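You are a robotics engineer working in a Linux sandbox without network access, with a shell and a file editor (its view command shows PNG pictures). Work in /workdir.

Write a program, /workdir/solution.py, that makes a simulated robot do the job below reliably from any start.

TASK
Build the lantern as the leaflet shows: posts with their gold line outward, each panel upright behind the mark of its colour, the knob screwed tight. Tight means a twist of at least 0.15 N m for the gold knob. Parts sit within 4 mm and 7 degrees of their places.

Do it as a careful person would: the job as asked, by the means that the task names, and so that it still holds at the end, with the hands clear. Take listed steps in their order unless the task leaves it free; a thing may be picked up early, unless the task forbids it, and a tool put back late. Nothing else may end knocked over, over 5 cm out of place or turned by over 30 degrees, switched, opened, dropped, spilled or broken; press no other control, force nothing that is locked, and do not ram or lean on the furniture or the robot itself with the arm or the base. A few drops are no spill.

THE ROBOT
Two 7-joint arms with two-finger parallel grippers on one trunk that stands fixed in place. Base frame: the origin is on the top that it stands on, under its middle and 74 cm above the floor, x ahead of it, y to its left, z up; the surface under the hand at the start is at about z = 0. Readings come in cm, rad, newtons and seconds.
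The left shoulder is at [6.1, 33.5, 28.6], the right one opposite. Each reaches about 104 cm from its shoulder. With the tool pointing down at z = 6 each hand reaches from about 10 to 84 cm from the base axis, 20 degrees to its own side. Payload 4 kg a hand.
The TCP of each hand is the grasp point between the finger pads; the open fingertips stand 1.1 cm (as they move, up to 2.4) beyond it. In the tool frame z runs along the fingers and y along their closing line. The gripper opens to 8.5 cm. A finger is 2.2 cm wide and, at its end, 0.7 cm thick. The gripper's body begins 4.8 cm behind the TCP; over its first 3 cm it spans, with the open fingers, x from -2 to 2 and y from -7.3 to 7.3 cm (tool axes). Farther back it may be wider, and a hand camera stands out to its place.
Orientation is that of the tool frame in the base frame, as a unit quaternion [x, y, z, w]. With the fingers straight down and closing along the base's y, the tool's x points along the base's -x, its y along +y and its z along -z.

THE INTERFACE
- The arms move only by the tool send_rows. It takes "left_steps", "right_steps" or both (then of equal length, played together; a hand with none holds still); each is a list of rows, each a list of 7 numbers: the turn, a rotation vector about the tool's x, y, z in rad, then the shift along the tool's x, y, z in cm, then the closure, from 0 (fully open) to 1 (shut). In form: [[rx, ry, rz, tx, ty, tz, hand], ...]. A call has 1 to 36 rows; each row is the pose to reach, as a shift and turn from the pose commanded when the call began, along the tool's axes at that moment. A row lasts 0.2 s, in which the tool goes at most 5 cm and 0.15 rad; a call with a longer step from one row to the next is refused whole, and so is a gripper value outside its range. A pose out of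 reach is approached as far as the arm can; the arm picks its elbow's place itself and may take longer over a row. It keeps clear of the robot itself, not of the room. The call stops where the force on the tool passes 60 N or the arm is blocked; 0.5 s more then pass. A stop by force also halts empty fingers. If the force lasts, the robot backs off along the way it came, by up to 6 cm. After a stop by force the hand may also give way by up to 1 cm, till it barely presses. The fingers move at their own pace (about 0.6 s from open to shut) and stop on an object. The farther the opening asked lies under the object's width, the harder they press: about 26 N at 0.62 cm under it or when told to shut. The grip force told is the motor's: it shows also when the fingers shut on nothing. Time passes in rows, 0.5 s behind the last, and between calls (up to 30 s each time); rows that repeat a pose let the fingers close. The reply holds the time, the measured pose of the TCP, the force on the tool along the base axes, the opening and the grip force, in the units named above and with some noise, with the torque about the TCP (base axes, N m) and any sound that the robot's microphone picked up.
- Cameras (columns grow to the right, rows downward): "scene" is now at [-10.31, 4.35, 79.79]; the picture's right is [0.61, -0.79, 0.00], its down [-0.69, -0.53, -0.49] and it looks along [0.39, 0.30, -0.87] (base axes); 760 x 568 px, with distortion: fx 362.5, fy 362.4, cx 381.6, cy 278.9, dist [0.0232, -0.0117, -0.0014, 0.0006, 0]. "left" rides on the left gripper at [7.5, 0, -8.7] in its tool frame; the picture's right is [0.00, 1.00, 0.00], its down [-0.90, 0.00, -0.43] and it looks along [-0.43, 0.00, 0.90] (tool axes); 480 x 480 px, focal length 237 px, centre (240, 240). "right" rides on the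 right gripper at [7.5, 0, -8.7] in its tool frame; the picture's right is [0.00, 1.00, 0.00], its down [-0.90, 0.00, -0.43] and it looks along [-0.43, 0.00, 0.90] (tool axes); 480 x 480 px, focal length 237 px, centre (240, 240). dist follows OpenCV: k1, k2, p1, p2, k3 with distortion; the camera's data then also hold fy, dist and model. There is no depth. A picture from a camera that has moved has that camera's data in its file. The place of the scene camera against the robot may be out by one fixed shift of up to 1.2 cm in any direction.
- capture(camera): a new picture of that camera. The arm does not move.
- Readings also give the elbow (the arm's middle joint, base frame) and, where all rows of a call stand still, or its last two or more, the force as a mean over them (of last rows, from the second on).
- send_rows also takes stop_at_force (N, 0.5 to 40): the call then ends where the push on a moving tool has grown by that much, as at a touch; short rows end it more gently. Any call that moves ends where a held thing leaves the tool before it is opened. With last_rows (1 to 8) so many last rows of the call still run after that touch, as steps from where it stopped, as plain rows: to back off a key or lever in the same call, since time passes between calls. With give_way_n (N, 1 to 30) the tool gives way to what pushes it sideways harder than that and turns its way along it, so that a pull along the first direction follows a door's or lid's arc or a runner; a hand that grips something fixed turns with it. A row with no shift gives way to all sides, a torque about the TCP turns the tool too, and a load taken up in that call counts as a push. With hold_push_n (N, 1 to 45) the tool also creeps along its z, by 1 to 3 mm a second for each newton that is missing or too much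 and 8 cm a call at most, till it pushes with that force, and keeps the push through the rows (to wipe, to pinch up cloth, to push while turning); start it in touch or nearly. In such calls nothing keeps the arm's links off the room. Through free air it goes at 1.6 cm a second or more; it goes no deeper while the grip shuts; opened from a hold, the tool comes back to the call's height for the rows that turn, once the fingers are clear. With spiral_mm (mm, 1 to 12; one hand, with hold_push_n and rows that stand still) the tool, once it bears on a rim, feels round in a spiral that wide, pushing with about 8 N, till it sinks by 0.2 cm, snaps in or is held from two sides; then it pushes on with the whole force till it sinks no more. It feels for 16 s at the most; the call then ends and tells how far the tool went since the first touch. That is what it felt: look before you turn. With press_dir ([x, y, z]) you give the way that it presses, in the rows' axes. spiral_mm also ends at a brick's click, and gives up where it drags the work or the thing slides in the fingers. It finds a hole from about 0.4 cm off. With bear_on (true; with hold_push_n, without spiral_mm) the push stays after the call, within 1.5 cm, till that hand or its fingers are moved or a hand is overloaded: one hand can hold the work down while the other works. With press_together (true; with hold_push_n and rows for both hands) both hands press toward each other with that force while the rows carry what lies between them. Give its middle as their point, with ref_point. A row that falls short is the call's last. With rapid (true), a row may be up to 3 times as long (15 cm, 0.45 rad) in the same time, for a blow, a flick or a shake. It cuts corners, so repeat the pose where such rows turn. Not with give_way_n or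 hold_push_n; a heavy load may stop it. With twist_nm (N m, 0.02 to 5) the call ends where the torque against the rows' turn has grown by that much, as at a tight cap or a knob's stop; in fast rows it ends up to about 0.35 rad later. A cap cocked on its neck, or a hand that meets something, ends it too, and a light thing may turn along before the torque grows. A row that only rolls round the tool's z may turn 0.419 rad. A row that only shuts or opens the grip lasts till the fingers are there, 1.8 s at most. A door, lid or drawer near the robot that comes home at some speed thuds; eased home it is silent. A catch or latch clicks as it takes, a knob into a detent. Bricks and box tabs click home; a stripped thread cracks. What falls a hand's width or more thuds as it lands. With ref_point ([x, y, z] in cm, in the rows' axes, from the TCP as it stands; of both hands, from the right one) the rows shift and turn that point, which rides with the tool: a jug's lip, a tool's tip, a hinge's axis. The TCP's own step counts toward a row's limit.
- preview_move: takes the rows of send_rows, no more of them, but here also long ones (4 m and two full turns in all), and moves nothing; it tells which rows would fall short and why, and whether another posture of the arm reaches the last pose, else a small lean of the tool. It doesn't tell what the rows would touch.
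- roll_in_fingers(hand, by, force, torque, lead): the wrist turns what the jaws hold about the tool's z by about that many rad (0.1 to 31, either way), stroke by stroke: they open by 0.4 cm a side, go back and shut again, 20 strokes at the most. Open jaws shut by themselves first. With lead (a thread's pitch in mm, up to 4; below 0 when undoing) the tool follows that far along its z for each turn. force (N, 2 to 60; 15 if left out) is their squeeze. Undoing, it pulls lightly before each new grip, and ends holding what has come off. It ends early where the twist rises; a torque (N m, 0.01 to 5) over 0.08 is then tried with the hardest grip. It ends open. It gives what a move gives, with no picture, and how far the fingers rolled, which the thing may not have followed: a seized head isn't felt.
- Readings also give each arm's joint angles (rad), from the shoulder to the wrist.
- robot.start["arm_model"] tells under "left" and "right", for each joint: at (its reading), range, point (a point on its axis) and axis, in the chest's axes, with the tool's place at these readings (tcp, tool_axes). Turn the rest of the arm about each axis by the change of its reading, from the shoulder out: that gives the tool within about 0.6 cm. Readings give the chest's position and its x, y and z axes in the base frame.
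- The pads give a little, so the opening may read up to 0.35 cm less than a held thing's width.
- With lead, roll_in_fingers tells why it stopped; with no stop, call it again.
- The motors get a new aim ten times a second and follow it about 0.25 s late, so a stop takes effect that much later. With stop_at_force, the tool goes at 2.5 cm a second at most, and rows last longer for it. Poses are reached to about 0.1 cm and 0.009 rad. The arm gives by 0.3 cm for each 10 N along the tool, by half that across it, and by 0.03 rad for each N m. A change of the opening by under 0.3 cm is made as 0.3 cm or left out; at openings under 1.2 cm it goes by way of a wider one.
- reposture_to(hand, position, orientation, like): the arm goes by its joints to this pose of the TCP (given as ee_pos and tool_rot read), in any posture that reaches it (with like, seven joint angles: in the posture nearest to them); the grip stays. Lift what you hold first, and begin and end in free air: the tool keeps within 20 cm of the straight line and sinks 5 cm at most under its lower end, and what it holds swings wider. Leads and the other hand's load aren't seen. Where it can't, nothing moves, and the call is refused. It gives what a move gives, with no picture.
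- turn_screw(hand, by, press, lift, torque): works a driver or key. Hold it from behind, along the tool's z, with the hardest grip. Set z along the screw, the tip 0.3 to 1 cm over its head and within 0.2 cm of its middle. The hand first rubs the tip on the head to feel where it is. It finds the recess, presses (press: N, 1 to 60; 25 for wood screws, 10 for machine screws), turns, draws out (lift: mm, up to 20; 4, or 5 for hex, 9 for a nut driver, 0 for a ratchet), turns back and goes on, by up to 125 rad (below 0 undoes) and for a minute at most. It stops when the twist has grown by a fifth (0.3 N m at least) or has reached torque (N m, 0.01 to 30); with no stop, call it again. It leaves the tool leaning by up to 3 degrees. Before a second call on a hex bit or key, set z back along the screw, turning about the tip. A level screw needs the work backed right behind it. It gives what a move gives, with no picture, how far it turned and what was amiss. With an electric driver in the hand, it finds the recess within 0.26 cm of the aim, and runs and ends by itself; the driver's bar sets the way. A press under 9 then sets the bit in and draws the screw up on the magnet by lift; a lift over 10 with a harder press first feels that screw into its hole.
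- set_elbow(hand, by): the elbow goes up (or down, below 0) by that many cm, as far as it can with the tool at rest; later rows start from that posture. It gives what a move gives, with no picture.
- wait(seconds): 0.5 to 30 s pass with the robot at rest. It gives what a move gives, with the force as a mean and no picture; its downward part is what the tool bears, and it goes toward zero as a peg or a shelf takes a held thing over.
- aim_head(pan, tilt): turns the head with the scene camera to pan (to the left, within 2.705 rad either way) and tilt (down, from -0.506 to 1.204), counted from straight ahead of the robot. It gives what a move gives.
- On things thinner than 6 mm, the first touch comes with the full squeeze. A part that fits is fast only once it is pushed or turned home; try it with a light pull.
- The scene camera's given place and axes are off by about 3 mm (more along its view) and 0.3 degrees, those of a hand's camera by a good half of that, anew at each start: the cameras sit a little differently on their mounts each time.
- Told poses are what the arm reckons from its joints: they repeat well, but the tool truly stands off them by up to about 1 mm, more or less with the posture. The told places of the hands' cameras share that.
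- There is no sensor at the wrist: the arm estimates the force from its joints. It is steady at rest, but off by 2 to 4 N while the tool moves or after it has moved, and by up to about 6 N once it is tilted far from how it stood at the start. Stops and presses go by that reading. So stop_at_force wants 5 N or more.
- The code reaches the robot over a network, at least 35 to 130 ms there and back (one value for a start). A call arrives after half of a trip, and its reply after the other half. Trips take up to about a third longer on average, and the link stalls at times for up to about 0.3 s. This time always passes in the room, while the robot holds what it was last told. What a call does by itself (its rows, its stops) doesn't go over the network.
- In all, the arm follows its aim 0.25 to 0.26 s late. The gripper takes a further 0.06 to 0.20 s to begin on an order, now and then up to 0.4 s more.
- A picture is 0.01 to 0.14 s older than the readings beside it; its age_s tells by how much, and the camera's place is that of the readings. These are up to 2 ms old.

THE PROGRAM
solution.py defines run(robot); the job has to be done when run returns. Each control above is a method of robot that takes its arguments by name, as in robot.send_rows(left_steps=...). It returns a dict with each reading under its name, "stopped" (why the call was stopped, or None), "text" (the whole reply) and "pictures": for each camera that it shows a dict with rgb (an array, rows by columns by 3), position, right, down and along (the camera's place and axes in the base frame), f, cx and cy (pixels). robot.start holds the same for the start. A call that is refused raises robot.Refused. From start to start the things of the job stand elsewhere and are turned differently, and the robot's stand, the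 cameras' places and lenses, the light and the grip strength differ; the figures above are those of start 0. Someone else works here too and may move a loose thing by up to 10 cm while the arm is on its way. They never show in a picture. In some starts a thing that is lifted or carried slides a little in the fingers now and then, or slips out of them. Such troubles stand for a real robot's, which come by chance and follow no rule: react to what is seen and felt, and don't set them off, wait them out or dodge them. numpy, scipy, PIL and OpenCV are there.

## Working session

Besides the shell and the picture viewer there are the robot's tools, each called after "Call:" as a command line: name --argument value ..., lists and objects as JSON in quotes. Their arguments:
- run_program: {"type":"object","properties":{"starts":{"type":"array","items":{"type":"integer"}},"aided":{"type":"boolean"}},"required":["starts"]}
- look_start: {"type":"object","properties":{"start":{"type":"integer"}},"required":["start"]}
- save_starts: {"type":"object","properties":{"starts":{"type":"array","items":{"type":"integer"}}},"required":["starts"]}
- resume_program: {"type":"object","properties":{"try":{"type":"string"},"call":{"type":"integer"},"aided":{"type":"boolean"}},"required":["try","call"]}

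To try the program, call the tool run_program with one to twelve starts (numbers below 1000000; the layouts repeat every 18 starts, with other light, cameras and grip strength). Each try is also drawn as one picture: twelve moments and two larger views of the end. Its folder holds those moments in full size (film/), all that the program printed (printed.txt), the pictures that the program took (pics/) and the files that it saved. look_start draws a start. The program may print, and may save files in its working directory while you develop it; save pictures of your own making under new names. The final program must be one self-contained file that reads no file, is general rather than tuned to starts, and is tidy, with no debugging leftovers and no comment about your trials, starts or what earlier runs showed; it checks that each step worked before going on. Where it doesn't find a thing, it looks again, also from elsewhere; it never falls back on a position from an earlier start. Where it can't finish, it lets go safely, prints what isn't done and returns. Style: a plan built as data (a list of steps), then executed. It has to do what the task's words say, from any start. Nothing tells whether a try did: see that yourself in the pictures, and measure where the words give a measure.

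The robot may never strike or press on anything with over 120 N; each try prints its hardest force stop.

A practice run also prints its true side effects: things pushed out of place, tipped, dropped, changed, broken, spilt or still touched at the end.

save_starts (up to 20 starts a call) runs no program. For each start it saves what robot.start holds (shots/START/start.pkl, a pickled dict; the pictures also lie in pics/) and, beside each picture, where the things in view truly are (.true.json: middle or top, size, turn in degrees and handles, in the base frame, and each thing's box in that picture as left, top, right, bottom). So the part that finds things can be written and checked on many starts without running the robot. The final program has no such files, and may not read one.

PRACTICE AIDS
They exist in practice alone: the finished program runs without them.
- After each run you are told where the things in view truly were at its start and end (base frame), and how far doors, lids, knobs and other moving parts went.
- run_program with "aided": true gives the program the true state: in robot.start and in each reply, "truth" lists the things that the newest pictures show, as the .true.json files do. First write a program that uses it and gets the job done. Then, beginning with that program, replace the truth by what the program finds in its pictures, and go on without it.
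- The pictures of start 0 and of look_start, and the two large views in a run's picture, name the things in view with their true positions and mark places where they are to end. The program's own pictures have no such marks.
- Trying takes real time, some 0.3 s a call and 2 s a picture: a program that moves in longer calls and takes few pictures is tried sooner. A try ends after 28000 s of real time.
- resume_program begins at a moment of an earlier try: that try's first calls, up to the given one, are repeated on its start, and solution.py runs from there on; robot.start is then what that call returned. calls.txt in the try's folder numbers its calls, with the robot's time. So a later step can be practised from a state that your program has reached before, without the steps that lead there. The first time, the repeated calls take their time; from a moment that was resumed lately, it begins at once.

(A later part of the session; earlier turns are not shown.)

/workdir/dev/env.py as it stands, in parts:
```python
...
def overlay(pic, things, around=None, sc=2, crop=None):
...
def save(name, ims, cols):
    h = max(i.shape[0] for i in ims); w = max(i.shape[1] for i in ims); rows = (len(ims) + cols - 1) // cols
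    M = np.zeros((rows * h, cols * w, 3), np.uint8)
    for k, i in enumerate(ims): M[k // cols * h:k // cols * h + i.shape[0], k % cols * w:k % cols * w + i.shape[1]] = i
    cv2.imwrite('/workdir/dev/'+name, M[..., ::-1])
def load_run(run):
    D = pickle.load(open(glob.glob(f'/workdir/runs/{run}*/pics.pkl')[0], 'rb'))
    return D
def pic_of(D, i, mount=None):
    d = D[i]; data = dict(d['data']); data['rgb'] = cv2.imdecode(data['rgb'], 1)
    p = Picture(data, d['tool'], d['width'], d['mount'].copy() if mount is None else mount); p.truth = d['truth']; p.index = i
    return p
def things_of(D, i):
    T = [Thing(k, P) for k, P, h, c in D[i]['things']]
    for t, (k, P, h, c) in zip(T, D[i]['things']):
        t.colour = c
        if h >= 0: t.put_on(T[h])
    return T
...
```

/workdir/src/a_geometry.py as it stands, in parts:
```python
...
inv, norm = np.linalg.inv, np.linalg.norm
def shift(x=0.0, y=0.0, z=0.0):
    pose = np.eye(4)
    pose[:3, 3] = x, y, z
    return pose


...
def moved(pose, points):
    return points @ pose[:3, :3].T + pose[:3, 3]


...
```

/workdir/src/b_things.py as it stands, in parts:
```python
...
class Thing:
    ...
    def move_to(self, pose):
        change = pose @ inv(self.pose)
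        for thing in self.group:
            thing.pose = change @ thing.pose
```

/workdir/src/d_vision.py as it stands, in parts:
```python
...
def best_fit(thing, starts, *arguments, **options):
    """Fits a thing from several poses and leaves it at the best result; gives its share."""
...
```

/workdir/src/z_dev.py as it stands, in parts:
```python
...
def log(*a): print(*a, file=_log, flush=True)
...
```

```bash
cd /workdir; cat src/g_build.py src/z_dev.py; cat dev/build.sh dev/patch.py
```

```text
# ---------------------------------------------------------------- handling the parts

Load = namedtuple("Load", "part pose move home holder")
Fitting = namedtuple("Fitting", "kind colour seats catches drop")

POKES = [(0, 0)] + [(r * np.cos(a), r * np.sin(a)) for r, n in ((0.1, 4), (0.2, 8), (0.32, 10))
                    for a in np.arange(n) * 2 * np.pi / n]
RACK_DEPTH = 1.55
THREAD_PITCH_MM, TIGHT_NM = 1.0, 0.28


class Builder(Observer):
    """Takes the parts to their places."""

    def __init__(self, robot):
        super().__init__(robot)
        self.way_out = None
        self.variety = 0

    def moves(self, parts, places, handling, drop):
        return choose_moves(parts, places, handling, drop, self.space, self.variety)

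    # ---- taking up

    def look_at(self, part):
        """Measures a part that is about to be gripped."""
        pictures = self.close_views([part])
        self.locate(part.holder or part, pictures)
        if part.kind == "post":
            fit(part, pictures, self.things, (0.2, 0.2, 0, 0, 0, 0.02), reaches=(3, 2, 1.5))
        if part.kind == "panel":
            slot = part.pose
            fit(part, pictures, self.things, (0.2, 0.05, 0, 0.04, 0, 0.005), reaches=(6, 4, 2, 1.5))
            part.move_to(slot @ shift((inv(slot) @ part.pose)[0, 3]))

    def approach(self, move):
        """Brings the open fingers round a part; gives up if it is no longer where the grip was planned for."""
        part, planned = move.part, move.part.pose
        ready = planned @ move.grasp @ shift(z=-BACK_OFF)
        self.travel(ready, self.chain.reach(ready, move.pick_angles))
        self.arm.grip(move.handling.opening)
        self.look_at(part)
        if part.shape.repeat == 0 and tilt(part.pose) < 0.1:
            part.move_to(shift(*part.place) @ spin(Z, heading(planned)))
        change = unscrew(inv(planned) @ part.pose)
        if norm(change[:3]) > 0.8 or norm(change[3:]) > 0.1:
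            return False
        self.way_out = ready
        self.arm.go(part.pose @ move.grasp, step=1.0, stop_at_force=15)
        return True

    def pinch(self, move):
        self.arm.grip(0)
        if abs(self.arm.width - move.handling.width) > 0.3:
            self.arm.grip(move.handling.opening)
            raise Trouble(f"the fingers did not close on the {move.part.kind} as expected")

    def take(self, move, drop):
        """Grips a part, lifts it and brings it over its goal."""
        part = move.part
        self.pinch(move)
        along_pads = unscrew(inv(self.arm.pose) @ part.pose @ move.grasp) * (1, 0, 1, 0, 1, 0)
        self.load = Load(part, screw(along_pads) @ inv(move.grasp), move, part.pose, part.holder)
        part.put_on(None)
        self.way_out = shift(z=move.handling.rise) @ self.arm.aim
        self.arm.go(shift(z=min(2.5, move.handling.rise / 2)) @ self.arm.aim, step=0.7)
        self.back_out()
        above = shift(z=drop) @ move.goal @ move.grasp
        self.travel(above, self.chain.reach(above, move.place_angles))

    def back_out(self):
        """Leaves a tight place by the way that the hand came."""
        pose, self.way_out = self.way_out, None
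        if pose is not None:
            self.arm.go(pose, step=2)

    # ---- setting down

    def measure_load(self):
        """Corrects where the held part sits in the fingers."""
        part, picture = self.load.part, self.picture(of_load=True)
        fit(part, [picture], [part], (0.05, 0.05, 0.3, 0.002, 0.002, 0.01), reaches=(8, 5, 3, 2, 1.5))
        self.load = self.load._replace(pose=inv(self.arm.pose) @ part.pose)

    def lower(self, goal, catches):
        """Brings the held part straight down to its seat, feeling for the way in where it catches."""
        self.measure_load()
        self.way_out = self.arm.aim
        height = deepest = max(catches, default=0) + 0.7
        middle, poke = np.zeros(2), 0
        stages = [stage for catch in catches for stage in ((catch + 0.5, 0.5), (catch - 0.5, 0.15))] + [(0.5, 0.5), (-0.3, 0.15)]
        while poke < len(POKES):
            line = shift(*(middle + POKES[poke])) @ goal @ inv(self.load.pose)
            self.arm.go(shift(z=height) @ line)
            any(self.arm.line(shift(z=level) @ line, step=step, stop_at_force=7) for level, step in stages if level < height - 0.05)
            reached = (self.arm.pose @ self.load.pose)[2, 3] - goal[2, 3]
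            if reached < 0.35:
                return
            self.arm.go(shift(z=reached + 0.5) @ line)
            self.measure_load()
            height = (self.arm.pose @ self.load.pose)[2, 3] - goal[2, 3]
            if reached < deepest - 0.3:
                middle, poke, deepest = middle + POKES[poke], 0, reached
            poke += 1
        raise Trouble(f"the {self.load.part.kind} does not go into its place")

    def hand_over(self, goal, holder):
        """Notes that the held part now stands at its goal."""
        load, self.load = self.load, None
        load.part.move_to(goal)
        load.part.put_on(holder)
        self.way_out = self.arm.aim @ shift(z=-BACK_OFF)

    def let_go(self, goal, holder=None):
        opening = self.load.move.handling.opening
        self.hand_over(goal, holder)
        self.arm.grip(opening)
        self.back_out()

    def check_seated(self, part):
        """Measures a part that has been let go against its seat."""
        pictures = self.close_views([part])
        self.locate(part.holder, pictures)
        seat = part.pose
        share = fit(part, pictures, self.things, (0.1, 0.1, 0.3, 0.02, 0.02, 0.03))
        miss = unscrew(inv(seat) @ part.pose)
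        if share < 0.3 or norm(miss[:3]) > 0.4 or norm(miss[3:]) > 7 * DEG:
            self.lose(part, [(seat, part.holder)])
            raise Trouble(f"the {part.kind} does not sit in its place")
        part.move_to(seat)

    def bare_spots(self, part, span):
        """Places on the bare table for a part, the roomiest and nearest first."""
        radius = norm(part.shape.solid.corners[:, :2], axis=1).max()
        grid = np.array([xy for xy in product(range(-70, 71, 2), repeat=2) if span[0] <= np.hypot(*xy) <= span[1]]) + self.chain.base
        rooms = cKDTree(self.space(part).points[:, :2]).query(grid)[0] - radius
        disc = np.concatenate([tube((0, 0, 0), (0, 0, 0), r)[:12] for r in (radius / 2, radius + 2.5)])
        points = disc + np.c_[grid, np.zeros(len(grid))][:, None]
        bare = norm(points[..., :2] - part.place[:2], axis=-1) < radius + 2.5
        for picture in self.overview:
            v, u, seen = picture.cells(points, picture.free)
            bare |= seen & (picture.maps[v, u, 0] > 0.5)
        costs = np.where(bare.all(1) & (rooms > 1), norm(grid - part.place[:2], axis=1) / 5 - np.minimum(rooms, 10), np.inf)
        spots = []
        for i in np.argsort(costs):
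            if costs[i] < costs.min() + 1 + self.variety and all(norm(grid[i] - spot) > 5 for spot in spots):
                spots.append(grid[i])
        return spots

    def set_aside(self, part, span=(32, 55)):
        """Stands a part upright on a bare place within easy reach."""
        for _ in range(3):
            count = 1 if part.kind == "foot" else 12
            goals = [goal for spot in self.bare_spots(part, span)[:4] for goal in turns(shift(*spot) @ spin(Z, heading(part.pose)), count)]
            options = (self.moves([part], [goals], handling, 3) for handling in REGRIPS[part.kind] if goals)
            move = next((moves[0] for moves in options if moves), None)
            if not move:
                raise NoWay(f"no grip takes the {part.kind} off its place")
            if self.approach(move):
                self.take(move, 3)
                self.lower(move.goal, [])
                self.let_go(move.goal)
                self.locate(part, self.close_views([part]))
                return
        raise Trouble(f"the {part.kind} keeps moving")

    def bring(self, fitting):
        """Takes the next loose part of a kind down into a free seat; gives the seat's pose."""
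        foot = self.the("foot")
        parts = [part for part in self.all(fitting.kind) if part.holder is not foot and part.colour == fitting.colour]
        taken = [inv(foot.pose) @ part.pose for part in foot.load if part.kind == fitting.kind]
        seats = [poses for poses, mark in zip(fitting.seats, self.marks)
                 if fitting.colour in (None, mark) and all(norm((poses[0] - pose)[:3, 3]) > 2 for pose in taken)]
        for _ in range(5):
            moves = self.moves(parts, [[foot.pose @ pose for pose in poses] for poses in seats], HANDLING[fitting.kind], fitting.drop)
            if not moves:
                self.set_aside(parts[0])
            elif self.approach(moves[0]):
                seat = inv(foot.pose) @ moves[0].goal
                self.take(moves[0], fitting.drop)
                self.locate(foot, self.close_views([foot]))
                if norm((foot.pose @ seat - moves[0].goal)[:3, 3]) > 1:
                    self.travel(shift(z=fitting.drop) @ foot.pose @ seat @ moves[0].grasp)
                    self.locate(foot, self.close_views([foot]))
                self.lower(foot.pose @ seat, fitting.catches)
                return foot.pose @ seat
        raise Trouble(f"the {fitting.kind} can't be taken up")

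    # ---- the knob

    def twist(self):
        """The mean of some readings of the torque about the upright axis."""
        readings = []
        for _ in range(5):
            self.arm.call("wait", self.arm.aim, seconds=0.5)
            readings.append(self.arm.reading("ft_torque")[2])
        return np.mean(readings)

    def run_down(self, knob, by):
        """Rolls the knob down its thread; tells whether it has met resistance."""
        met = self.arm.call("roll_in_fingers", None, hand=self.arm.side, by=by, force=15, lead=THREAD_PITCH_MM, torque=0.12)
        self.arm.closure = 1 - self.arm.opening / OPEN
        self.way_out = self.arm.aim @ shift(z=-BACK_OFF)
        knob.move_to(shift(z=max(KNOB_SEAT - knob.place[2], -self.arm.reply["fingers rolled"] * THREAD_PITCH_MM / 20 / np.pi)) @ knob.pose)
        return met

    def turn_tight(self, move):
        """Bears down on the knob, so that the lantern stays put, and turns until the measured twist is enough."""
        self.arm.grip(move.handling.opening)
        self.arm.go(self.arm.aim @ spin(Z, min(0, -1.2 - self.arm.angles[6])))
        idle = self.twist()
        self.pinch(move)
        tight = False
        for turn in [0] + [0.13] * 12:
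            self.arm.rows([self.arm.aim @ spin(Z, turn * min(k / 4, 1)) for k in range(1, 7)], hold_push_n=9)
            tight = self.twist() - idle > TIGHT_NM
            if tight:
                break
        self.arm.grip(move.handling.opening)
        return tight

    # ---- getting over troubles

    def lose(self, part, likely):
        """Notes that a part is no longer known to be anywhere, with the (pose, holder) pairs where it may be."""
        part.put_on(None)
        for thing in part.group:
            self.things.remove(thing)
        self.lost.append((part, likely))

    def put_back(self):
        load = self.load
        above = shift(z=load.move.handling.rise) @ load.home @ load.move.grasp
        self.travel(above, self.chain.reach(above, load.move.pick_angles))
        self.lower(load.home, [RACK_DEPTH] if load.holder else [])
        self.let_go(load.home, load.holder)

    def free_hand(self):
        """Gets the hand into free air with nothing in it."""
        if self.load and self.arm.width < self.load.move.handling.width - 0.3:
            load, self.load = self.load, None
            load.part.move_to(self.arm.pose @ load.pose)
            self.lose(load.part, [(load.move.goal, self.the("foot")), (load.home, load.holder)])
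        self.back_out()
        if self.load:
            self.put_back()

    def recover(self):
        self.variety += 1
        self.free_hand()
        if self.marks:
            self.look_again()

    def give_up(self):
        """Sets down whatever is still held, gently, and draws the hand back."""
        with suppress(Trouble):
            self.free_hand()
        with suppress(Trouble):
            if self.load:
                self.arm.line(shift(z=-(self.arm.aim @ self.load.pose)[2, 3]) @ self.arm.aim, step=0.3, stop_at_force=7)
                self.let_go(self.arm.pose @ self.load.pose)
            self.withdraw()

    # ---- steps

    def position_foot(self):
        """Moves the foot by its rod if it stands too near the arm or too far from it to build on."""
        foot = self.the("foot")
        if not 25 < norm(foot.place[:2] - self.chain.base) < 62:
            self.look_again()
            self.set_aside(foot, (27, 60))

    def assemble(self, fitting, number=1):
        """Sees to it that so many parts of a kind sit in their seats."""
        foot = self.the("foot")
        while sum(part.kind == fitting.kind and part.colour == fitting.colour for part in foot.load) < number:
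            seat = self.bring(fitting)
            part = self.load.part
            self.let_go(seat, foot)
            self.check_seated(part)

    def screw_knob(self, fitting):
        """Starts the knob on the rod's thread, runs it down and turns it tight."""
        foot, knob = self.the("foot"), self.the("knob")
        if knob.holder is foot:
            moves = self.moves([knob], [[knob.pose]], HANDLING["knob"], 1)
            if not (moves and self.approach(moves[0])):
                raise Trouble("the knob can't be reached")
            move = moves[0]
        else:
            seat = self.bring(fitting)
            move = self.load.move
            self.hand_over(seat, foot)
        if not any(self.run_down(knob, 4 * np.pi) for _ in range(6)):
            self.back_out()
            self.check_seated(knob)
            raise Trouble("the knob turns without getting tight")
        tight = self.turn_tight(move)
        self.back_out()
        knob.move_to(foot.pose @ shift(z=KNOB_SEAT))
        self.check_seated(knob)
        if not tight:
            raise Trouble("the knob is not tight yet")

    def withdraw(self):
        self.arm.go(shift(z=max(0, 34 - self.arm.aim[2, 3])) @ self.arm.aim)


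# ---------------------------------------------------------------- the plan

# Seats are in the foot's frame; catches are the heights above the seat where a part begins to enter.
LAMP = Fitting("lamp", None, [turns(shift(z=FOOT_TOP), 18)], [ROD_TOP - FOOT_TOP], 20)
POST = Fitting("post", None, [[corner @ shift(z=FOOT_TOP - TENON)] for corner in CORNERS], [TENON], 5)
RED_PANEL = Fitting("panel", "red", [turns(side @ shift(6.235, 0, FOOT_TOP) @ spin(Z, np.pi / 2), 2) for side in SIDES],
                    [12.2, CROWN_SEAT - FOOT_TOP], 14)
CREAM_PANEL = RED_PANEL._replace(colour="cream")
CROWN = Fitting("crown", None, [turns(shift(z=CROWN_SEAT), 6)], [ROD_TOP - CROWN_SEAT, 1.25], 9.5)
ROOF = Fitting("roof", None, [turns(shift(z=ROOF_SEAT), 6)], [ROD_TOP - ROOF_SEAT, 1.25], 7.5)
KNOB = Fitting("knob", None, [turns(shift(z=ROD_TOP), 12)], [], 3)

Step = namedtuple("Step", "name action arguments", defaults=[()])
PLAN = [
    Step("park the right arm", Builder.park_idle_arm),
    Step("find the parts", Builder.survey),
    Step("read the foot's marks", Builder.read_foot),
    Step("read the posts' gold lines", Builder.read_posts),
    Step("read the panels' colours", Builder.read_panels),
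    Step("put the lamp over the rod", Builder.assemble, [LAMP]),
    Step("have the foot within easy reach", Builder.position_foot),
    *(Step(f"set post {n}", Builder.assemble, [POST, n]) for n in range(1, 7)),
    *(Step(f"slide in red panel {n}", Builder.assemble, [RED_PANEL, n]) for n in range(1, 4)),
    *(Step(f"slide in cream panel {n}", Builder.assemble, [CREAM_PANEL, n]) for n in range(1, 4)),
    Step("put on the crown", Builder.assemble, [CROWN]),
    Step("put on the roof", Builder.assemble, [ROOF]),
    Step("screw the knob tight", Builder.screw_knob, [KNOB]),
    Step("take the hand clear", Builder.withdraw),
]
TRIES = 5


def carry_out(builder, step):
    """Does one step, getting over its troubles; tells whether it worked."""
    for attempt in range(TRIES):
        try:
            if attempt:
                builder.recover()
            step.action(builder, *step.arguments)
            builder.variety = 0
            return True
        except Trouble as trouble:
            print(f"{step.name}: {trouble}")
    return False


def run(robot):
    builder = Builder(robot)
    for index, step in enumerate(PLAN):
        if not carry_out(builder, step):
            builder.give_up()
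            print("Not done:", "; ".join(rest.name for rest in PLAN[index:]))
            return
    print("The lantern is built.")

# ======== dev logging
import pickle, traceback, time
np.set_printoptions(precision=3, suppress=True, linewidth=200)
_log = open('log.txt', 'w'); _pics = []; _truth = {}; _J = []
def log(*a): print(*a, file=_log, flush=True)
def _f(v, n=2): return '[' + ' '.join(('%.' + str(n) + 'f') % x for x in v) + ']'
_call = Arm.call; _n = [0]; _verbose = [False]
def call(self, control, aim, **kw):
    t0 = time.time()
    try:
        return _call(self, control, aim, **kw)
    finally:
        r = self.reply; _n[0] += 1
        extra = [l for l in r['text'].split('\n') if not l.startswith(('left', 'right', 'chest', 'head', 'time'))]
        extra = ['TOUCH' if 'changed by as much' in e else e for e in extra]
        if _verbose[0] or extra:
            log('   #%d' % _n[0], control[:4], 't%.0f' % r['time_s'], _f(self.pose[:3, 3]), 'e', _f((self.pose - aim)[:3, 3]) if aim is not None else '', 'F', _f(self.reading('wrist_force'), 0), 'w', self.width, *extra)
Arm.call = call
Job = Builder
_picture = Job.picture
def picture(self, *a, **k):
    cap = self.robot.capture; got = {}
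    class R:
        def capture(s, **kw):
            got.update(cap(**kw)); return got
    real, self.robot = self.robot, R()
    try: p = _picture(self, *a, **k)
    finally: self.robot = real
    _n[0] += 1
    d = dict(got['pictures']['left']); d['rgb'] = cv2.imencode('.png', d['rgb'])[1]
    p.index = len(_pics); p.truth = got.get('truth') or []
    _pics.append(dict(data=d, tool=self.arm.pose, width=self.arm.opening, truth=p.truth, mount=self.mount.copy(), call=_n[0],
        things=[(t.kind, t.pose, self.things.index(t.holder) if t.holder else -1, t.colour) for t in self.things], load=self.load and self.things.index(self.load.part)))
    return p
Job.picture = picture
def _err(thing, pictures):
    c = [t for p in pictures[-1:] for t in p.truth if t['name'].endswith(thing.kind)]
    if not c: return ''
    mid = moved(thing.pose, thing.shape.solid.middle)
    t = min(c, key=lambda t: norm(mid - t['centre']))
    rep = np.degrees(thing.shape.repeat) or 1e-9
    return 'TRUE-est %s yaw %.1f tilt %s' % (_f(t['centre'] - mid), (t['yaw'] - np.degrees(heading(thing.pose)) + rep / 2) % rep - rep / 2, t['tilt'])
_fit = fit; _quiet = [False]
def fit(thing, pictures, *a, **kw):
    before = thing.pose
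    share = _fit(thing, pictures, *a, **kw)
    d = unscrew(inv(before) @ thing.pose)
    if not _quiet[0]: log('  fit', thing.kind, [p.index for p in pictures][-3:], 'share %.2f' % share, 'd', _f(d[:3]), _f(d[3:] * 1000, 0), 'z %.2f' % thing.place[2], _err(thing, pictures))
    return share
_agreement = agreement
def agreement(*a):
    r = _agreement(*a)
    if r < 0.55: log('  agree', a[0].kind, '%.2f' % r)
    return r
_search = search
def search(*a):
    r = _search(*a); log('  search', a[0].kind, *['%.2f %s' % (x[0], _f(x[1][:3, 3], 1)) for x in r[:1]]); return r
_choose = choose_moves
def choose_moves(*a, **kw):
    t0 = time.process_time(); r = _choose(*a, **kw)
    log(' moves', a[0][0].kind, ['%.1f@%d' % (m.cost, round(np.degrees(np.arcsin(-m.grasp[2, 0])))) for m in r], 'q', *[_f(q) for m in r[:1] for q in (m.pick_angles, m.place_angles)], '%.1fs' % (time.process_time() - t0))
    return r
def _wrap(name, verbose=False):
    f = getattr(Job, name)
    def g(self, *a, **kw):
        log(name.upper(), '#%d' % _n[0], *[x if isinstance(x, str) else x.kind for x in a if isinstance(x, (str, Thing, Fitting))]); _J[:] = [self]
        old, _verbose[0] = _verbose[0], verbose
        try: return f(self, *a, **kw)
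        except Trouble as e:
            log('  TROUBLE', name, e); raise
        finally: _verbose[0] = old
    setattr(Job, name, g)
_gl = Job.facing
def facing(self, *a):
    _quiet[0] = True; r = _gl(self, *a); _quiet[0] = False; print('%.2f' % r, end=' ', file=_log); return r
Job.facing = facing
for _name in DEV_WRAP: _wrap(_name.rstrip('!'), _name.endswith('!'))
PLAN = [s._replace(action=getattr(Job, s.action.__name__)) for s in PLAN]
_run = run
def run(robot):
    t0 = time.time()
    try: _run(robot)
    except Exception:
        log(traceback.format_exc()); print(traceback.format_exc()[-400:])
    log('END mount', _J and _J[0].mount, 'cpu %.0f wall %.0f' % (time.process_time(), time.time() - t0))
    pickle.dump(_pics, open('pics.pkl', 'wb'))
#!/bin/bash
cd /workdir/src
{ for f in a_geometry b_things c_arm d_vision e_plan f_room g_build; do cat $f.py; [ $f != g_build ] && printf '\n\n'; done
if [ "$1" != clean ]; then cat ../dev/patch.py z_dev.py; fi; } > /workdir/solution.py
python -m py_compile /workdir/solution.py; rm -rf /workdir/__pycache__

DEV_WRAP = ['survey', 'read_foot', 'read_posts', 'read_panels', 'set_aside', 'assemble', 'lower', 'check_seated', 'screw_knob', 'recover', 'find_lost', 'put_back', 'give_up']
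_tw = Builder.twist
def twist(self):
    r = _tw(self); log('  twist %.2f' % r, self.arm.reading('wrist_force'), self.arm.pose[2, 3], self.arm.angles[6]); return r
Builder.twist = twist
```

```bash
cd /workdir; cat dev/env.py dev/sim.py dev/t10.py dev/t12.py; ls runs | tail -30
```

```text
import pickle, glob, json, time, sys
for f in ['a_geometry','b_things','c_arm','d_vision','e_plan','f_room','g_build']: exec(compile(open(f'/workdir/src/{f}.py').read(), f, 'exec'))
np.set_printoptions(precision=3, suppress=True, linewidth=170)
def tool_of(r, side='left'):
    T = shift(*r[side+'_ee_pos']); T[:3,:3] = Rotation.from_quat(r[side+'_tool_rot']).as_matrix(); return T
def survey(run):
    V = pickle.load(open(glob.glob(f'/workdir/runs/{run}/views.pkl')[0],'rb')); mount = np.zeros(6)
    truth = {}
    for p, r, t in V:
        for x in t or []: truth[(x['name'], tuple(x['centre']))] = x
    return [Picture(p, tool_of(r), r['left_gripper_width'], mount) for p, r, t in V], list(truth.values())
def true_thing(t):
    kind = t['name'].split()[-1]
    P = shift(t['centre'][0], t['centre'][1], t['foot_top_z'][0]) @ spin(Z, t['yaw']*DEG)
    if kind == 'post': P = P @ shift(0.16)
    if kind == 'knob' and t['tilt'] > 45: P = P @ shift(0, 1.65, 1.33) @ spin(X, np.pi/2)
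    th = Thing(kind, P); th.colour = t['name'].split()[0]; return th
def overlay(pic, things, around=None, sc=2, crop=None):
    im = cv2.resize(np.clip(pic.rgb,0,255).astype(np.uint8), None, fx=sc, fy=sc, interpolation=cv2.INTER_CUBIC)
    if things:
        pt, n, px, f = find_edges(pic, things, around or things, 1.5)
        for a, b, ok in zip(pic.pixels(pt), px, f):
            cv2.circle(im, tuple(((a+.5)*sc).astype(int)), 1, (0,255,0) if ok and norm(a-b)<.8 else (255,0,255), -1)
    if crop is not None:
        c, h = ((pic.pixels(crop[0])+.5)*sc).astype(int), int(crop[1]*sc)
        im = np.pad(im, ((h,h),(h,h),(0,0))); c = np.clip(c, 0, 480*sc); im = im[c[1]:c[1]+2*h, c[0]:c[0]+2*h]
    return im
def save(name, ims, cols):
    h = max(i.shape[0] for i in ims); w = max(i.shape[1] for i in ims); rows = (len(ims) + cols - 1) // cols
    M = np.zeros((rows * h, cols * w, 3), np.uint8)
    for k, i in enumerate(ims): M[k // cols * h:k // cols * h + i.shape[0], k % cols * w:k % cols * w + i.shape[1]] = i
    cv2.imwrite('/workdir/dev/'+name, M[..., ::-1])
def load_run(run):
    D = pickle.load(open(glob.glob(f'/workdir/runs/{run}*/pics.pkl')[0], 'rb'))
    return D
def pic_of(D, i, mount=None):
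    d = D[i]; data = dict(d['data']); data['rgb'] = cv2.imdecode(data['rgb'], 1)
    p = Picture(data, d['tool'], d['width'], d['mount'].copy() if mount is None else mount); p.truth = d['truth']; p.index = i
    return p
def things_of(D, i):
    T = [Thing(k, P) for k, P, h, c in D[i]['things']]
    for t, (k, P, h, c) in zip(T, D[i]['things']):
        t.colour = c
        if h >= 0: t.put_on(T[h])
    return T
class Fake:
    def __init__(s, n): s.start = pickle.load(open(f'/workdir/shots/{n}/start.pkl', 'rb'))
def fake_job(n):
    job = Builder(Fake(n)); idle = job.idle
    pose = shift(z=36 - idle.aim[2, 3]) @ idle.aim; out = pose[:2, 3] - idle.chain.base
    pose = shift(*(out * (20 / norm(out) - 1))) @ pose
    q = idle.angles
    for t in np.linspace(0, 1, 10): q = idle.chain.exact(shift(*(pose[:3,3]-idle.aim[:3,3])*t) @ idle.aim, q)
    idle.reply = dict(idle.reply); idle.reply['right_joint angles'] = q; idle.reply['right_ee_pos'] = pose[:3, 3]
    return job
def topview(things, marks=(), sc=5):
    im = np.full((120*sc, 120*sc, 3), 255, np.uint8); px = lambda p: (np.c_[105 - p[:,1], 105 - p[:,0]] * sc).astype(np.int32)
    col = dict(any=(90,90,90), red=(220,30,30), brown=(100,60,40), tan=(220,180,120), white=(200,200,200), gold=(230,190,0))
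    for r in (25, 62, 84): cv2.circle(im, tuple(px(np.array([[6,33]]))[0]), r*sc, (180,180,255))
    cv2.circle(im, tuple(px(np.array([[6,33]]))[0]), 5*sc, (0,0,255))
    for t in things:
        for pc in t.shape.solid.pieces: cv2.fillConvexPoly(im, cv2.convexHull(px(moved(t.pose, pc.corners))), col[pc.colour])
    for k, m in enumerate(marks): cv2.putText(im, str(k), tuple(px(np.array([m]))[0]), 0, 0.5, (0,120,0), 2)
    return im
# kinematic dry run of the plan on surveyed layouts
exec(open('/workdir/dev/env.py').read())
class Refused(Exception): pass
def surveyed(run):
    D=load_run(run); n=int(run.split('start')[1]); job=fake_job(n%18); job.overview=P=[pic_of(D,i,job.mount) for i in range(7)]
    i=next((i for i,d in enumerate(D) if i>16 and any(c for *_,c in d['things'])),None)
    if i is not None and n!=0:
        job.things=things_of(D,i)
    else:
        for kind in KINDS:
            thing=Thing(kind,np.eye(4)); content,slots=CONTENTS.get(kind,(None,[]))
            for slot in slots: Thing(content,slot,thing)
            if job.find(thing,P,job.chain.base+(35,10),68): job.things+=thing.group
        for k,p in enumerate(job.all('panel')): p.colour='red' if k<3 else 'cream'
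    job.marks=['red','cream']*3
    return job
def dry(job, verbose=False):
    arm=job.arm; arm.reply=dict(arm.reply); st=dict(swings=0,loaded=0,high=0)
    def setq(q,pose):
        arm.reply['left_joint angles']=q; arm.reply['left_ee_pos']=pose[:3,3]; arm.reply['left_tool_rot']=Rotation.from_matrix(pose[:3,:3]).as_quat(); arm.aim=pose
    def rows(poses,**o):
        for p in poses:
            q=job.chain.exact(p,arm.angles)
            if norm(unscrew(inv(p)@job.chain.forward(q)[0]))>0.3 or (abs(q)>job.chain.high).any(): raise Trouble('sim: short %s'%q)
            setq(q,p)
        return False
    def swing(q,pose=None):
        setq(q,job.chain.forward(q)[0] if pose is None else pose); st['swings']+=1
        if job.load: st['loaded']+=1; st['high']=max(st['high'],moved(arm.pose@job.load.pose,job.load.part.shape.solid.corners)[:,2].min())
    def grip(w): arm.reply['left_gripper_width']=w
    arm.rows,arm.swing,arm.grip=rows,swing,grip
    job.pinch=lambda move: grip(move.handling.width)
    for n in ('look_at','locate','close_views','check_seated','measure_load'): setattr(job,n,lambda *a,**k:None)
    def look_again(): grip(OPEN); job.travel(shift(*job.chain.base,42)@shift(30)@pointing_down(0,0)@spin(Z,.5))
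    job.look_again=look_again
    class P:
        free=None; maps=np.ones((1,1,1))
        def cells(s,pts,f):
            z=np.zeros(pts.shape[:-1],int); l=job.the('leaflet'); loc=moved(inv(l.pose),pts)
            ok=sum(p.cells(pts,p.free)[2]&(p.maps[p.cells(pts,p.free)[:2]+(0,)]>.5) for p in ov)>0
            for t in start: ok|=norm(pts[...,:2]-t[:2],axis=-1)<t[2]
            return z,z,ok
    ov=job.overview; start=[(*t.place[:2],t.shape.solid.radius+2) for t in job.things if t.kind in('lamp','crown','roof','knob')]; job.overview=[P()]
    job.run_down=lambda *a: setattr(job,'way_out',arm.aim@shift(z=-7)) or True; job.turn_tight=lambda m: grip(4.6) or True
    out=[]; _m=job.moves
    def moves(*a):
        r=_m(*a)
        if r: out.append('%s%.0f@%d'%(r[0].part.kind[:2],r[0].cost,round(np.degrees(np.arcsin(-r[0].grasp[2,0])))))
        return r
    job.moves=moves; _s=job.set_aside
    def set_aside(part,*a):
        was=part.place.copy(); _s(part,*a); out.append('[ASIDE %s by %.0f]'%(part.kind,norm(part.place-was)))
    job.set_aside=set_aside
    rows([shift(z=k)@arm.aim for k in range(8)])
    return out,st
def play(job,out,first='put the lamp'):
    k=next(i for i,s in enumerate(PLAN) if s.name.startswith(first))
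    for step in PLAN[k:]:
        for attempt in range(3):
            try:
                if attempt: job.recover()
                getattr(job,step.action.__name__)(*step.arguments); job.variety=0; break
            except Trouble as e: out.append('<<%s: %s>>'%(step.name,e))
        else: return
if __name__=='__main__':
  for run in sys.argv[1:]:
    job=surveyed(run); t0=time.time(); out,st=dry(job); play(job,out)
    print(run,'r=%.0f'%norm(job.the('foot').place[:2]-job.chain.base),'%.0fs'%(time.time()-t0),st['swings'],st['loaded'],'%.0f'%st['high'],' '.join(out),flush=True)
exec(open('/workdir/dev/env.py').read())
_fit=fit; L=[]
def fit(*a,**k):
    r=_fit(*a,**k); L.append('%.2f'%r); return r
_search=search
def search(*a):
    r=_search(*a); L.append('%.2f|'%r[0][0] if r else '-'); return r
for run in sys.argv[1:]:
    D=load_run(run); n=int(run.split('start')[1])
    job=fake_job(n%18); P=[pic_of(D,i,job.mount) for i in range(7)]
    t0=time.time(); out=[]
    for kind in KINDS:
        thing=Thing(kind,np.eye(4)); content,slots=CONTENTS.get(kind,(None,[]))
        for slot in slots: Thing(content,slot,thing)
        L.clear(); ok=job.find(thing,P,job.chain.base+(35,10),68)
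        if ok: job.things+=thing.group
        out.append('%s %s %s %s'%(kind,'' if ok else 'NO',thing.place[:2].round(0),' '.join(L)))
    print(run,'%.0fs'%(time.time()-t0),'\n  '+'\n  '.join(out))
exec(open('/workdir/dev/env.py').read())
def err(part,p):
    mid=moved(part.pose,part.shape.solid.middle); c=[t for t in p.truth if t['name'].endswith(part.kind)]
    if not c: return None
    t=min(c,key=lambda t:norm(mid-t['centre'])); return t['centre']-mid,t['tilt']
R={}
for f in sorted(glob.glob('/workdir/runs/021_*')):
    D=load_run(f.split('/')[-1]); calls=[int(l.split('#')[1]) for l in open(f+'/log.txt') if l.startswith('LOWER')]
    for i,d in enumerate(D):
        if d['load'] is None or d['call']-1 not in calls: continue
        T=things_of(D,i); part=T[d['load']]
        if part.kind in('panel',) or tilt(part.pose)>.2: continue
        p=pic_of(D,i); P0=part.pose; row=[f[-2:],i,err(part,p)]
        if row[2] is None: continue
        for play in ((0.15,0.03,0.3,0.003,0.02,0.01),(0.3,0.05,0.5,0.005,0.04,0.02)):
            s=best_fit(part,[shift(z=-k)@P0 for k in (0,.4,.8)],[p],[part],play,d['tool'],reaches=(6,4,2,1.5,1.5))
            row+=[(s,err(part,p)[0],np.degrees(tilt(part.pose)))]
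        R.setdefault(part.kind,[]).append(row)
for k,rows in R.items():
    print(k,len(rows))
    for j in (3,4):
        E=np.array([r[j][1] for r in rows]); print('  median',np.median(E,0),'sd',E.std(0),'tilt sd %.2f'%np.std([r[j][2]-r[2][1] for r in rows]),'min share %.2f'%min(r[j][0] for r in rows))
    for r in rows:
        if max(abs(r[2][0]))>.3 or max(abs(r[3][1]))>.27: print('   ',r[0],r[1],r[2][0].round(2),r[2][1],*['| %.2f %s %.1f'%(x[0],x[1].round(2),x[2]) for x in r[3:]])
010_start5
010_start6
010_start7
010_start8
011_start2
011_start3
012_start3
013_start3
014_start3
015_start3
016_start3
017_start3
018_start3
019_start3
020_start0
020_start12
020_start7
020_start9
021_start1
021_start10
021_start11
021_start13
021_start14
021_start15
021_start16
021_start2
021_start4
021_start5
021_start6
021_start8
```

View /workdir/start0/pics/000_scene.png

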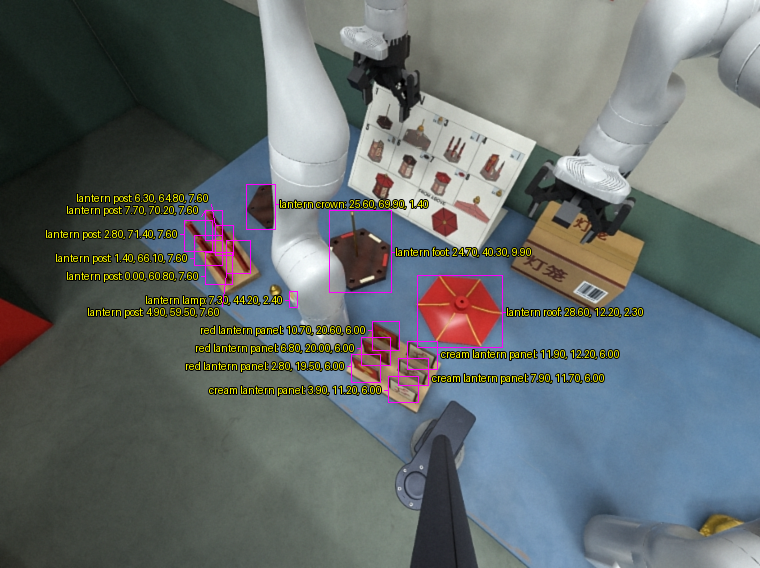

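```bash
cd /workdir; ls runs/021_start2 runs/021_start2/film; cat runs/021_start2/printed.txt; grep -n "" runs/021_start2/log.txt | sed -n '/SCREW_KNOB/,$p' | cut -c1-220 | head -70
```

```text
runs/021_start2:
calls.txt
film
film.png
log.txt
pics
pics.pkl
printed.txt
solution.py

runs/021_start2/film:
00_0s.png
01_47s.png
02_112s.png
03_163s.png
04_253s.png
05_358s.png
06_551s.png
07_764s.png
08_946s.png
09_1108s.png
10_1413s.png
11_1601s.png
put on the crown: the foot is not where it was
screw the knob tight: the robot refused a move (it found no way there; nothing moved)
screw the knob tight: the arm fell short of its aim
screw the knob tight: the foot is not where it was
screw the knob tight: the arm fell short of its aim
screw the knob tight: the foot is not where it was
Not done: screw the knob tight; take the hand clear
254:SCREW_KNOB #591 knob
255: moves knob [] q 0.0s
256:SET_ASIDE #591 knob
257: moves knob ['7.2@-45'] q [-1.30 0.87 0.00 2.14 -1.18 0.83 -0.17] [-1.19 0.98 0.00 1.66 -0.65 1.15 2.72] 0.3s
258:  fit knob [152, 153] share 0.60 d [0.00 0.03 -0.33] [8 0 -0] z 1.33 TRUE-est [-0.31 0.18 -0.03] yaw -0.0 tilt 90
259:  TROUBLE set_aside the robot refused a move (it found no way there; nothing moved)
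260:  TROUBLE screw_knob the robot refused a move (it found no way there; nothing moved)
261:RECOVER #604
262:PUT_BACK #604
263:LOWER #605
264:  fit knob [154] share 0.61 d [0.01 0.02 0.00] [-1 -0 -0] z 5.28 TRUE-est [-0.29 0.15 0.02] yaw -0.0 tilt 90
265:   #609 send t1056 [34.66 56.62 2.69] e [-0.06 0.04 0.27] F [-0 2 3] w 2.8 TOUCH
266:  fit foot [159, 160, 161] share 0.72 d [0.02 0.06 0.00] [0 0 4] z 0.00 TRUE-est [0.00 0.02 0.05] yaw 0.3 tilt 0
267:  agree foot 0.36
268:  fit post rack [159, 160, 161] share 0.91 d [-0.01 0.02 0.00] [0 0 1] z 0.00 
269:  fit panel rack [159, 160, 161] share 0.93 d [-0.02 0.00 0.00] [0 0 0] z 0.00 
270:  fit knob [159, 160, 161] share 0.78 d [0.00 -0.01 0.34] [5 -0 -0] z 1.33 TRUE-est [-0.03 -0.02 -0.03] yaw 0.0 tilt 90
271:SCREW_KNOB #626 knob
272: moves knob [] q 0.0s
273:SET_ASIDE #626 knob
274: moves knob ['8.0@45'] q [-1.59 0.92 -0.40 2.13 -0.89 0.57 2.71] [-1.18 0.98 0.00 1.65 -0.63 1.16 -0.42] 0.4s
275:  fit knob [162, 163] share 0.83 d [0.00 -0.05 0.02] [-13 0 0] z 1.33 TRUE-est [-0.02 -0.05 -0.03] yaw -0.0 tilt 90
276:LOWER #641
277:  fit knob [164] share 0.61 d [0.00 -0.03 0.04] [0 -0 -0] z 3.04 TRUE-est [0.02 0.02 -0.09] yaw -0.0 tilt 0
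278:   #645 send t1133 [35.38 60.27 2.73] e [-0.01 0.07 0.36] F [-1 2 2] w 2.8 TOUCH
279:  fit knob [165, 166] share 0.92 d [-0.04 0.01 0.00] [-0 -0 2] z -0.00 TRUE-est [0.01 0.06 0.05] yaw -0.0 tilt 0
280: moves knob ['1.8@0'] q [-0.71 0.66 0.00 2.02 0.00 0.46 0.22] [-0.30 0.53 0.00 1.42 -0.00 1.20 -2.05] 0.1s
281:  fit knob [167, 168] share 0.83 d [-0.07 -0.01 0.00] [-0 -0 2] z -0.00 TRUE-est [0.06 0.00 0.05] yaw -0.0 tilt 0
282:  fit foot [169, 170, 171] share 0.74 d [-0.04 -0.03 0.00] [0 0 3] z 0.00 TRUE-est [0.01 0.07 0.05] yaw 0.1 tilt 0
283:  agree foot 0.30
284:LOWER #671
285:  fit knob [172] share 0.67 d [-0.06 0.00 -0.08] [-0 -0 -0] z 22.57 TRUE-est [0.00 0.10 0.08] yaw -0.0 tilt 0
286:   #676 roll t1228 [54.10 47.94 22.25] e  F [-0 1 1] w 4.09 fingers rolled: 12.566 strokes: 5
287:   #677 roll t1287 [54.12 47.94 22.10] e  F [-1 0 0] w 4.09 fingers rolled: 12.566 strokes: 6
288:   #678 roll t1342 [54.09 47.98 21.88] e  F [-1 0 1] w 4.09 fingers rolled: 10.751 strokes: 6 stopped: the twist at the wrist rose to the torque asked for
289:  twist 0.04 [-0.2  0.6 -0.6] 21.96 -0.918
290:  twist 0.07 [-3.1 -0.5  9.9] 21.96 -0.92
291:  twist 0.32 [-3.5  0.   9.3] 21.96 -0.806
292:  twist 0.25 [-3.1 -0.5  8.9] 21.95 -0.691
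293:  twist 0.36 [-0.4  1.7  9. ] 21.87 -0.572
294:  TROUBLE screw_knob the arm fell short of its aim
295:RECOVER #712
296:  fit foot [177, 178, 179] share 0.73 d [0.08 0.02 0.00] [0 0 -8] z 0.00 TRUE-est [-0.04 0.00 0.05] yaw 0.6 tilt 0
297:  agree foot 0.42
298:  fit post rack [177, 178, 179] share 0.89 d [0.03 0.02 0.00] [0 0 -0] z 0.00 
299:  fit panel rack [177, 178, 179] share 0.93 d [0.03 0.00 0.00] [0 0 1] z 0.00 
300:SCREW_KNOB #728 knob
301: moves knob ['0.5@0'] q [-0.30 0.53 0.00 1.43 -0.00 1.18 -1.00] [-0.30 0.53 0.00 1.43 -0.00 1.18 -1.00] 0.1s
302:  fit foot [180, 181] share 0.81 d [-0.02 -0.05 0.00] [0 0 -2] z 0.00 TRUE-est [-0.06 0.05 0.05] yaw 0.7 tilt 0
303:  agree foot 0.18
304:  search foot 0.30 [53.8 48.9 0.0]
305:  TROUBLE screw_knob the foot is not where it was
306:RECOVER #735
307:  fit foot [186, 187, 188] share 0.72 d [-0.01 0.00 0.00] [0 0 2] z 0.00 TRUE-est [-0.03 0.00 0.05] yaw 0.5 tilt 0
308:  agree foot 0.42
309:  fit post rack [186, 187, 188] share 0.90 d [-0.01 -0.03 0.00] [0 0 -0] z 0.00 
310:  fit panel rack [186, 187, 188] share 0.92 d [-0.02 -0.00 0.00] [0 0 -0] z 0.00 
311:SCREW_KNOB #751 knob
312: moves knob ['0.7@0'] q [-0.30 0.53 0.00 1.43 0.00 1.18 0.57] [-0.30 0.53 0.00 1.43 0.00 1.18 0.57] 0.2s
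313:  fit foot [189, 190] share 0.79 d [-0.02 -0.04 0.00] [0 0 -5] z 0.00 TRUE-est [-0.05 0.04 0.05] yaw 0.7 tilt 0
314:  agree foot 0.21
315:   #760 roll t1491 [54.14 47.97 21.95] e  F [0 2 1] w 4.23 fingers rolled: 0.017 strokes: 2 stopped: the twist at the wrist rose to the torque asked for
316:  twist 0.10 [1.1 1.  0.3] 21.98 -0.998
317:  twist -0.00 [-1.5  0.6  8.8] 21.98 -0.997
318:  twist 0.16 [-3.2  0.5  9.4] 21.95 -0.888
319:  twist 0.26 [-0.7  0.2  7.6] 21.93 -0.773
320:  twist 0.24 [-1.3  0.8  9. ] 21.91 -0.66
321:  twist 0.33 [-1.6  1.   9.2] 21.89 -0.545
322:  twist 0.47 [-0.9  1.4  8.4] 21.88 -0.429
323:  TROUBLE screw_knob the arm fell short of its aim
```

```bash
cd /workdir; sed -n 676,716p runs/021_start2/calls.txt | cut -c1-260
```

```text
676 1287.3 s roll_in_fingers
677 1342.3 s roll_in_fingers
678 1343.9 s send_rows
679 1348.9 s send_rows
680 1350.0 s wait
681 1351.1 s wait
682 1352.2 s wait
683 1353.2 s wait
684 1354.3 s wait
685 1355.9 s send_rows
686 1357.7 s send_rows
687 1358.7 s wait
688 1359.8 s wait
689 1360.9 s wait
690 1362.0 s wait
691 1363.0 s wait
692 1364.8 s send_rows
693 1365.9 s wait
694 1367.0 s wait
695 1368.1 s wait
696 1369.1 s wait
697 1370.2 s wait
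698 1372.0 s send_rows
699 1373.1 s wait
700 1374.2 s wait
701 1375.2 s wait
702 1376.3 s wait
703 1377.4 s wait
704 1379.2 s send_rows
705 1380.2 s wait
706 1381.3 s wait
707 1382.4 s wait
708 1383.5 s wait
709 1384.5 s wait
710 1386.8 s send_rows
711 1391.1 s send_rows
712 1392.9 s send_rows
713 1399.4 s reposture_to
714 1405.8 s reposture_to
715 1405.9 s capture
716 1408.0 s reposture_to
```

```bash
cd /workdir; for s in 6 13 14; do echo == $s; cat runs/021_start$s/printed.txt; grep -n "" runs/021_start$s/log.txt | sed -n '/fingers rolled/,$p' | cut -c1-200 | grep -v "fit\|agree" | head -24; done
```

```text
== 6
read the foot's marks: the foot is not where it was
put on the crown: the crown is not where it was
put on the crown: the foot is not where it was
put on the roof: the foot is not where it was
put on the roof: the foot is not where it was
screw the knob tight: the arm fell short of its aim
screw the knob tight: the foot is not where it was
screw the knob tight: the foot is not where it was
screw the knob tight: the foot is not where it was
screw the knob tight: the foot is not where it was
Not done: screw the knob tight; take the hand clear
329:   #757 roll t1405 [53.45 48.02 22.33] e  F [-2 1 0] w 4.2 fingers rolled: 12.566 strokes: 5
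330:   #758 roll t1464 [53.47 48.06 22.24] e  F [-2 0 -0] w 4.2 fingers rolled: 12.566 strokes: 5
331:   #759 roll t1528 [53.41 48.07 22.13] e  F [-2 1 -1] w 4.2 fingers rolled: 10.804 strokes: 6 stopped: the twist at the wrist rose to the torque asked for
332:  twist -0.11 [-1.1  0.9 -0.2] 22.14 -0.981
333:  twist -0.09 [-3.4  0.   9.6] 22.12 -0.981
334:  twist -0.05 [-5.4 -0.3  9.5] 22.07 -0.869
335:  twist -0.04 [-3.   0.9  8.3] 22.04 -0.752
336:  twist 0.07 [-3.8  0.9  9.2] 22.02 -0.639
337:  twist 0.03 [-3.4 -0.2  8.6] 21.96 -0.518
338:  twist -0.12 [-3.9  0.5  8.9] 21.8 -0.407
339:  twist -0.05 [-4.9  0.5  7.4] 21.62 -0.288
340:  twist -0.04 [-4.1  0.2  9.1] 21.47 -0.171
341:  twist 0.05 [-3.1  1.8  7.9] 21.41 -0.052
342:  twist 0.15 [-4.3 -0.5  9.4] 21.4 0.054
343:  twist 0.05 [-4.4  1.1  8.6] 21.41 0.171
344:  twist 0.15 [-2.5  1.5  9. ] 21.41 0.286
345:  twist 0.18 [-4.7  1.4  9.5] 21.41 0.408
346:  TROUBLE screw_knob the arm fell short of its aim
347:RECOVER #847
352:SCREW_KNOB #863 knob
353: moves knob ['0.4@0'] q [-0.31 0.52 0.00 1.45 -0.00 1.17 -2.32] [-0.31 0.52 0.00 1.45 -0.00 1.17 -2.32] 0.1s
356:  search foot 0.25 [59.8 44.5 0.0]
357:  TROUBLE screw_knob the foot is not where it was
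358:RECOVER #870
== 13
put on the roof: the foot is not where it was
put on the roof: the part slipped out of the fingers
screw the knob tight: the arm fell short of its aim
screw the knob tight: the foot is not where it was
screw the knob tight: the foot is not where it was
screw the knob tight: the arm fell short of its aim
screw the knob tight: the arm fell short of its aim
Not done: screw the knob tight; take the hand clear
279:   #652 roll t1191 [50.18 48.46 22.27] e  F [1 0 0] w 4.16 fingers rolled: 12.566 strokes: 5
280:   #653 roll t1250 [50.25 48.45 22.15] e  F [1 0 -2] w 4.12 fingers rolled: 12.566 strokes: 5
281:   #654 roll t1305 [50.26 48.43 22.10] e  F [1 2 -1] w 4.08 fingers rolled: 9.983 strokes: 5 stopped: the twist at the wrist rose to the torque asked for
282:  TROUBLE screw_knob the arm fell short of its aim
283:RECOVER #656
288:SCREW_KNOB #673 knob
289: moves knob ['0.6@0'] q [-0.34 0.46 0.00 1.56 0.00 1.13 0.87] [-0.34 0.46 0.00 1.56 0.00 1.13 0.87] 0.1s
292:  search foot 0.26 [50.8 47.2 0.0]
293:  TROUBLE screw_knob the foot is not where it was
294:RECOVER #680
299:SCREW_KNOB #696 knob
300: moves knob ['0.5@0'] q [-0.34 0.46 0.00 1.56 -0.00 1.13 -1.75] [-0.34 0.46 0.00 1.56 -0.00 1.13 -1.75] 0.1s
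303:  search foot 0.26 [50.2 48.1 0.0]
304:  TROUBLE screw_knob the foot is not where it was
305:RECOVER #703
310:SCREW_KNOB #719 knob
311: moves knob ['0.7@0'] q [-0.34 0.46 0.00 1.56 0.00 1.13 1.92] [-0.34 0.46 0.00 1.56 0.00 1.13 1.92] 0.1s
314:   #728 roll t1464 [50.21 48.46 21.94] e  F [1 2 1] w 4.16 fingers rolled: 0.017 strokes: 2 stopped: the twist at the wrist rose to the torque asked for
315:  twist 0.04 [ 1.2  1.4 -0.9] 21.94 -0.866
316:  twist 0.07 [-0.7  0.2  8.4] 21.94 -0.867
317:  twist 0.05 [-1.2 -1.3  9.6] 21.94 -0.75
318:  twist 0.12 [-0.5 -0.9  8.6] 21.93 -0.642
319:  twist -0.01 [0.  0.4 9.5] 21.93 -0.525
320:  twist -0.02 [0.  1.6 8.3] 21.91 -0.417
== 14
put on the crown: the foot is not where it was
screw the knob tight: the arm fell short of its aim
screw the knob tight: the foot is not where it was
screw the knob tight: the foot is not where it was
screw the knob tight: the foot is not where it was
screw the knob tight: the foot is not where it was
Not done: screw the knob tight; take the hand clear
264:   #606 roll t1102 [50.16 49.59 22.21] e  F [-1 1 1] w 4.16 fingers rolled: 12.566 strokes: 5
265:   #607 roll t1162 [50.21 49.56 21.97] e  F [-0 -0 -0] w 4.16 fingers rolled: 12.566 strokes: 5
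266:   #608 roll t1218 [50.19 49.59 21.90] e  F [1 -1 1] w 4.19 fingers rolled: 10.158 strokes: 5 stopped: the twist at the wrist rose to the torque asked for
267:  TROUBLE screw_knob the arm fell short of its aim
268:RECOVER #610
273:SCREW_KNOB #627 knob
274: moves knob ['0.4@0'] q [-0.36 0.46 0.00 1.55 -0.00 1.13 -1.83] [-0.36 0.46 0.00 1.55 -0.00 1.13 -1.83] 0.2s
277:  search foot 0.25 [50.1 48.7 0.0]
278:  TROUBLE screw_knob the foot is not where it was
279:RECOVER #634
284:SCREW_KNOB #650 knob
285: moves knob ['0.5@0'] q [-0.36 0.46 0.00 1.55 -0.00 1.13 -0.78] [-0.36 0.46 0.00 1.55 -0.00 1.13 -0.78] 0.1s
288:  search foot 0.25 [50.2 49.4 0.0]
289:  TROUBLE screw_knob the foot is not where it was
290:RECOVER #657
295:SCREW_KNOB #673 knob
296: moves knob ['0.7@0'] q [-0.36 0.46 0.00 1.55 0.00 1.13 0.80] [-0.36 0.46 0.00 1.55 0.00 1.13 0.80] 0.1s
299:  search foot 0.27 [50.0 49.6 0.0]
300:  TROUBLE screw_knob the foot is not where it was
301:RECOVER #680
306:SCREW_KNOB #696 knob
307: moves knob ['0.7@0'] q [-0.36 0.46 0.00 1.55 0.00 1.13 1.32] [-0.36 0.46 0.00 1.55 0.00 1.13 1.32] 0.1s
310:  search foot 0.25 [50.1 49.7 0.0]
311:  TROUBLE screw_knob the foot is not where it was
```

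```bash
cd /workdir; cat > dev/t13.py <<'EOF'
exec(open('/workdir/dev/env.py').read())
def err(part,p):
    mid=moved(part.pose,part.shape.solid.middle); c=[t for t in p.truth if t['name'].endswith(part.kind)]
    if not c: return None
    t=min(c,key=lambda t:norm(mid-t['centre'])); return t['centre']-mid,t['tilt']
ims=[]
for f in sorted(glob.glob('/workdir/runs/021_*')):
    D=load_run(f.split('/')[-1]); calls=[int(l.split('#')[1]) for l in open(f+'/log.txt') if l.startswith('LOWER')]
    for i,d in enumerate(D):
        if d['load'] is None or d['call']-1 not in calls: continue
        T=things_of(D,i); part=T[d['load']]
        if part.kind!='post': continue
        p=pic_of(D,i); P0=part.pose; e0=err(part,p)
        s=best_fit(part,[shift(z=-k)@P0 for k in (0,.4,.8)],[p],[part],(0.3,0.05,0.5,0.005,0.04,0.02),d['tool'],reaches=(6,4,2,1.5,1.5))
        e=err(part,p)
        if abs(e[0][2])>.3 and len(ims)<4:
            print(f[-2:],i,e0,s,e); part.move_to(P0); ims.append(overlay(p,[part],sc=3,crop=(moved(part.pose,np.array([0,0,10.])),90)))
save('o.png',ims,2)
EOF
python dev/t13.py
```

```text
13 49 (array([-0.173,  0.122,  0.3  ]), 1) 0.5892857142857143 (array([-0.071,  0.064,  0.329]), 1)
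13 58 (array([0.083, 0.161, 0.191]), 1) 0.5263157894736842 (array([0.084, 0.084, 0.99 ]), 1)
t4 56 (array([ 0.041, -0.093, -0.05 ]), 0) 0.6746031746031746 (array([-0.149,  0.032,  0.422]), 0)
```

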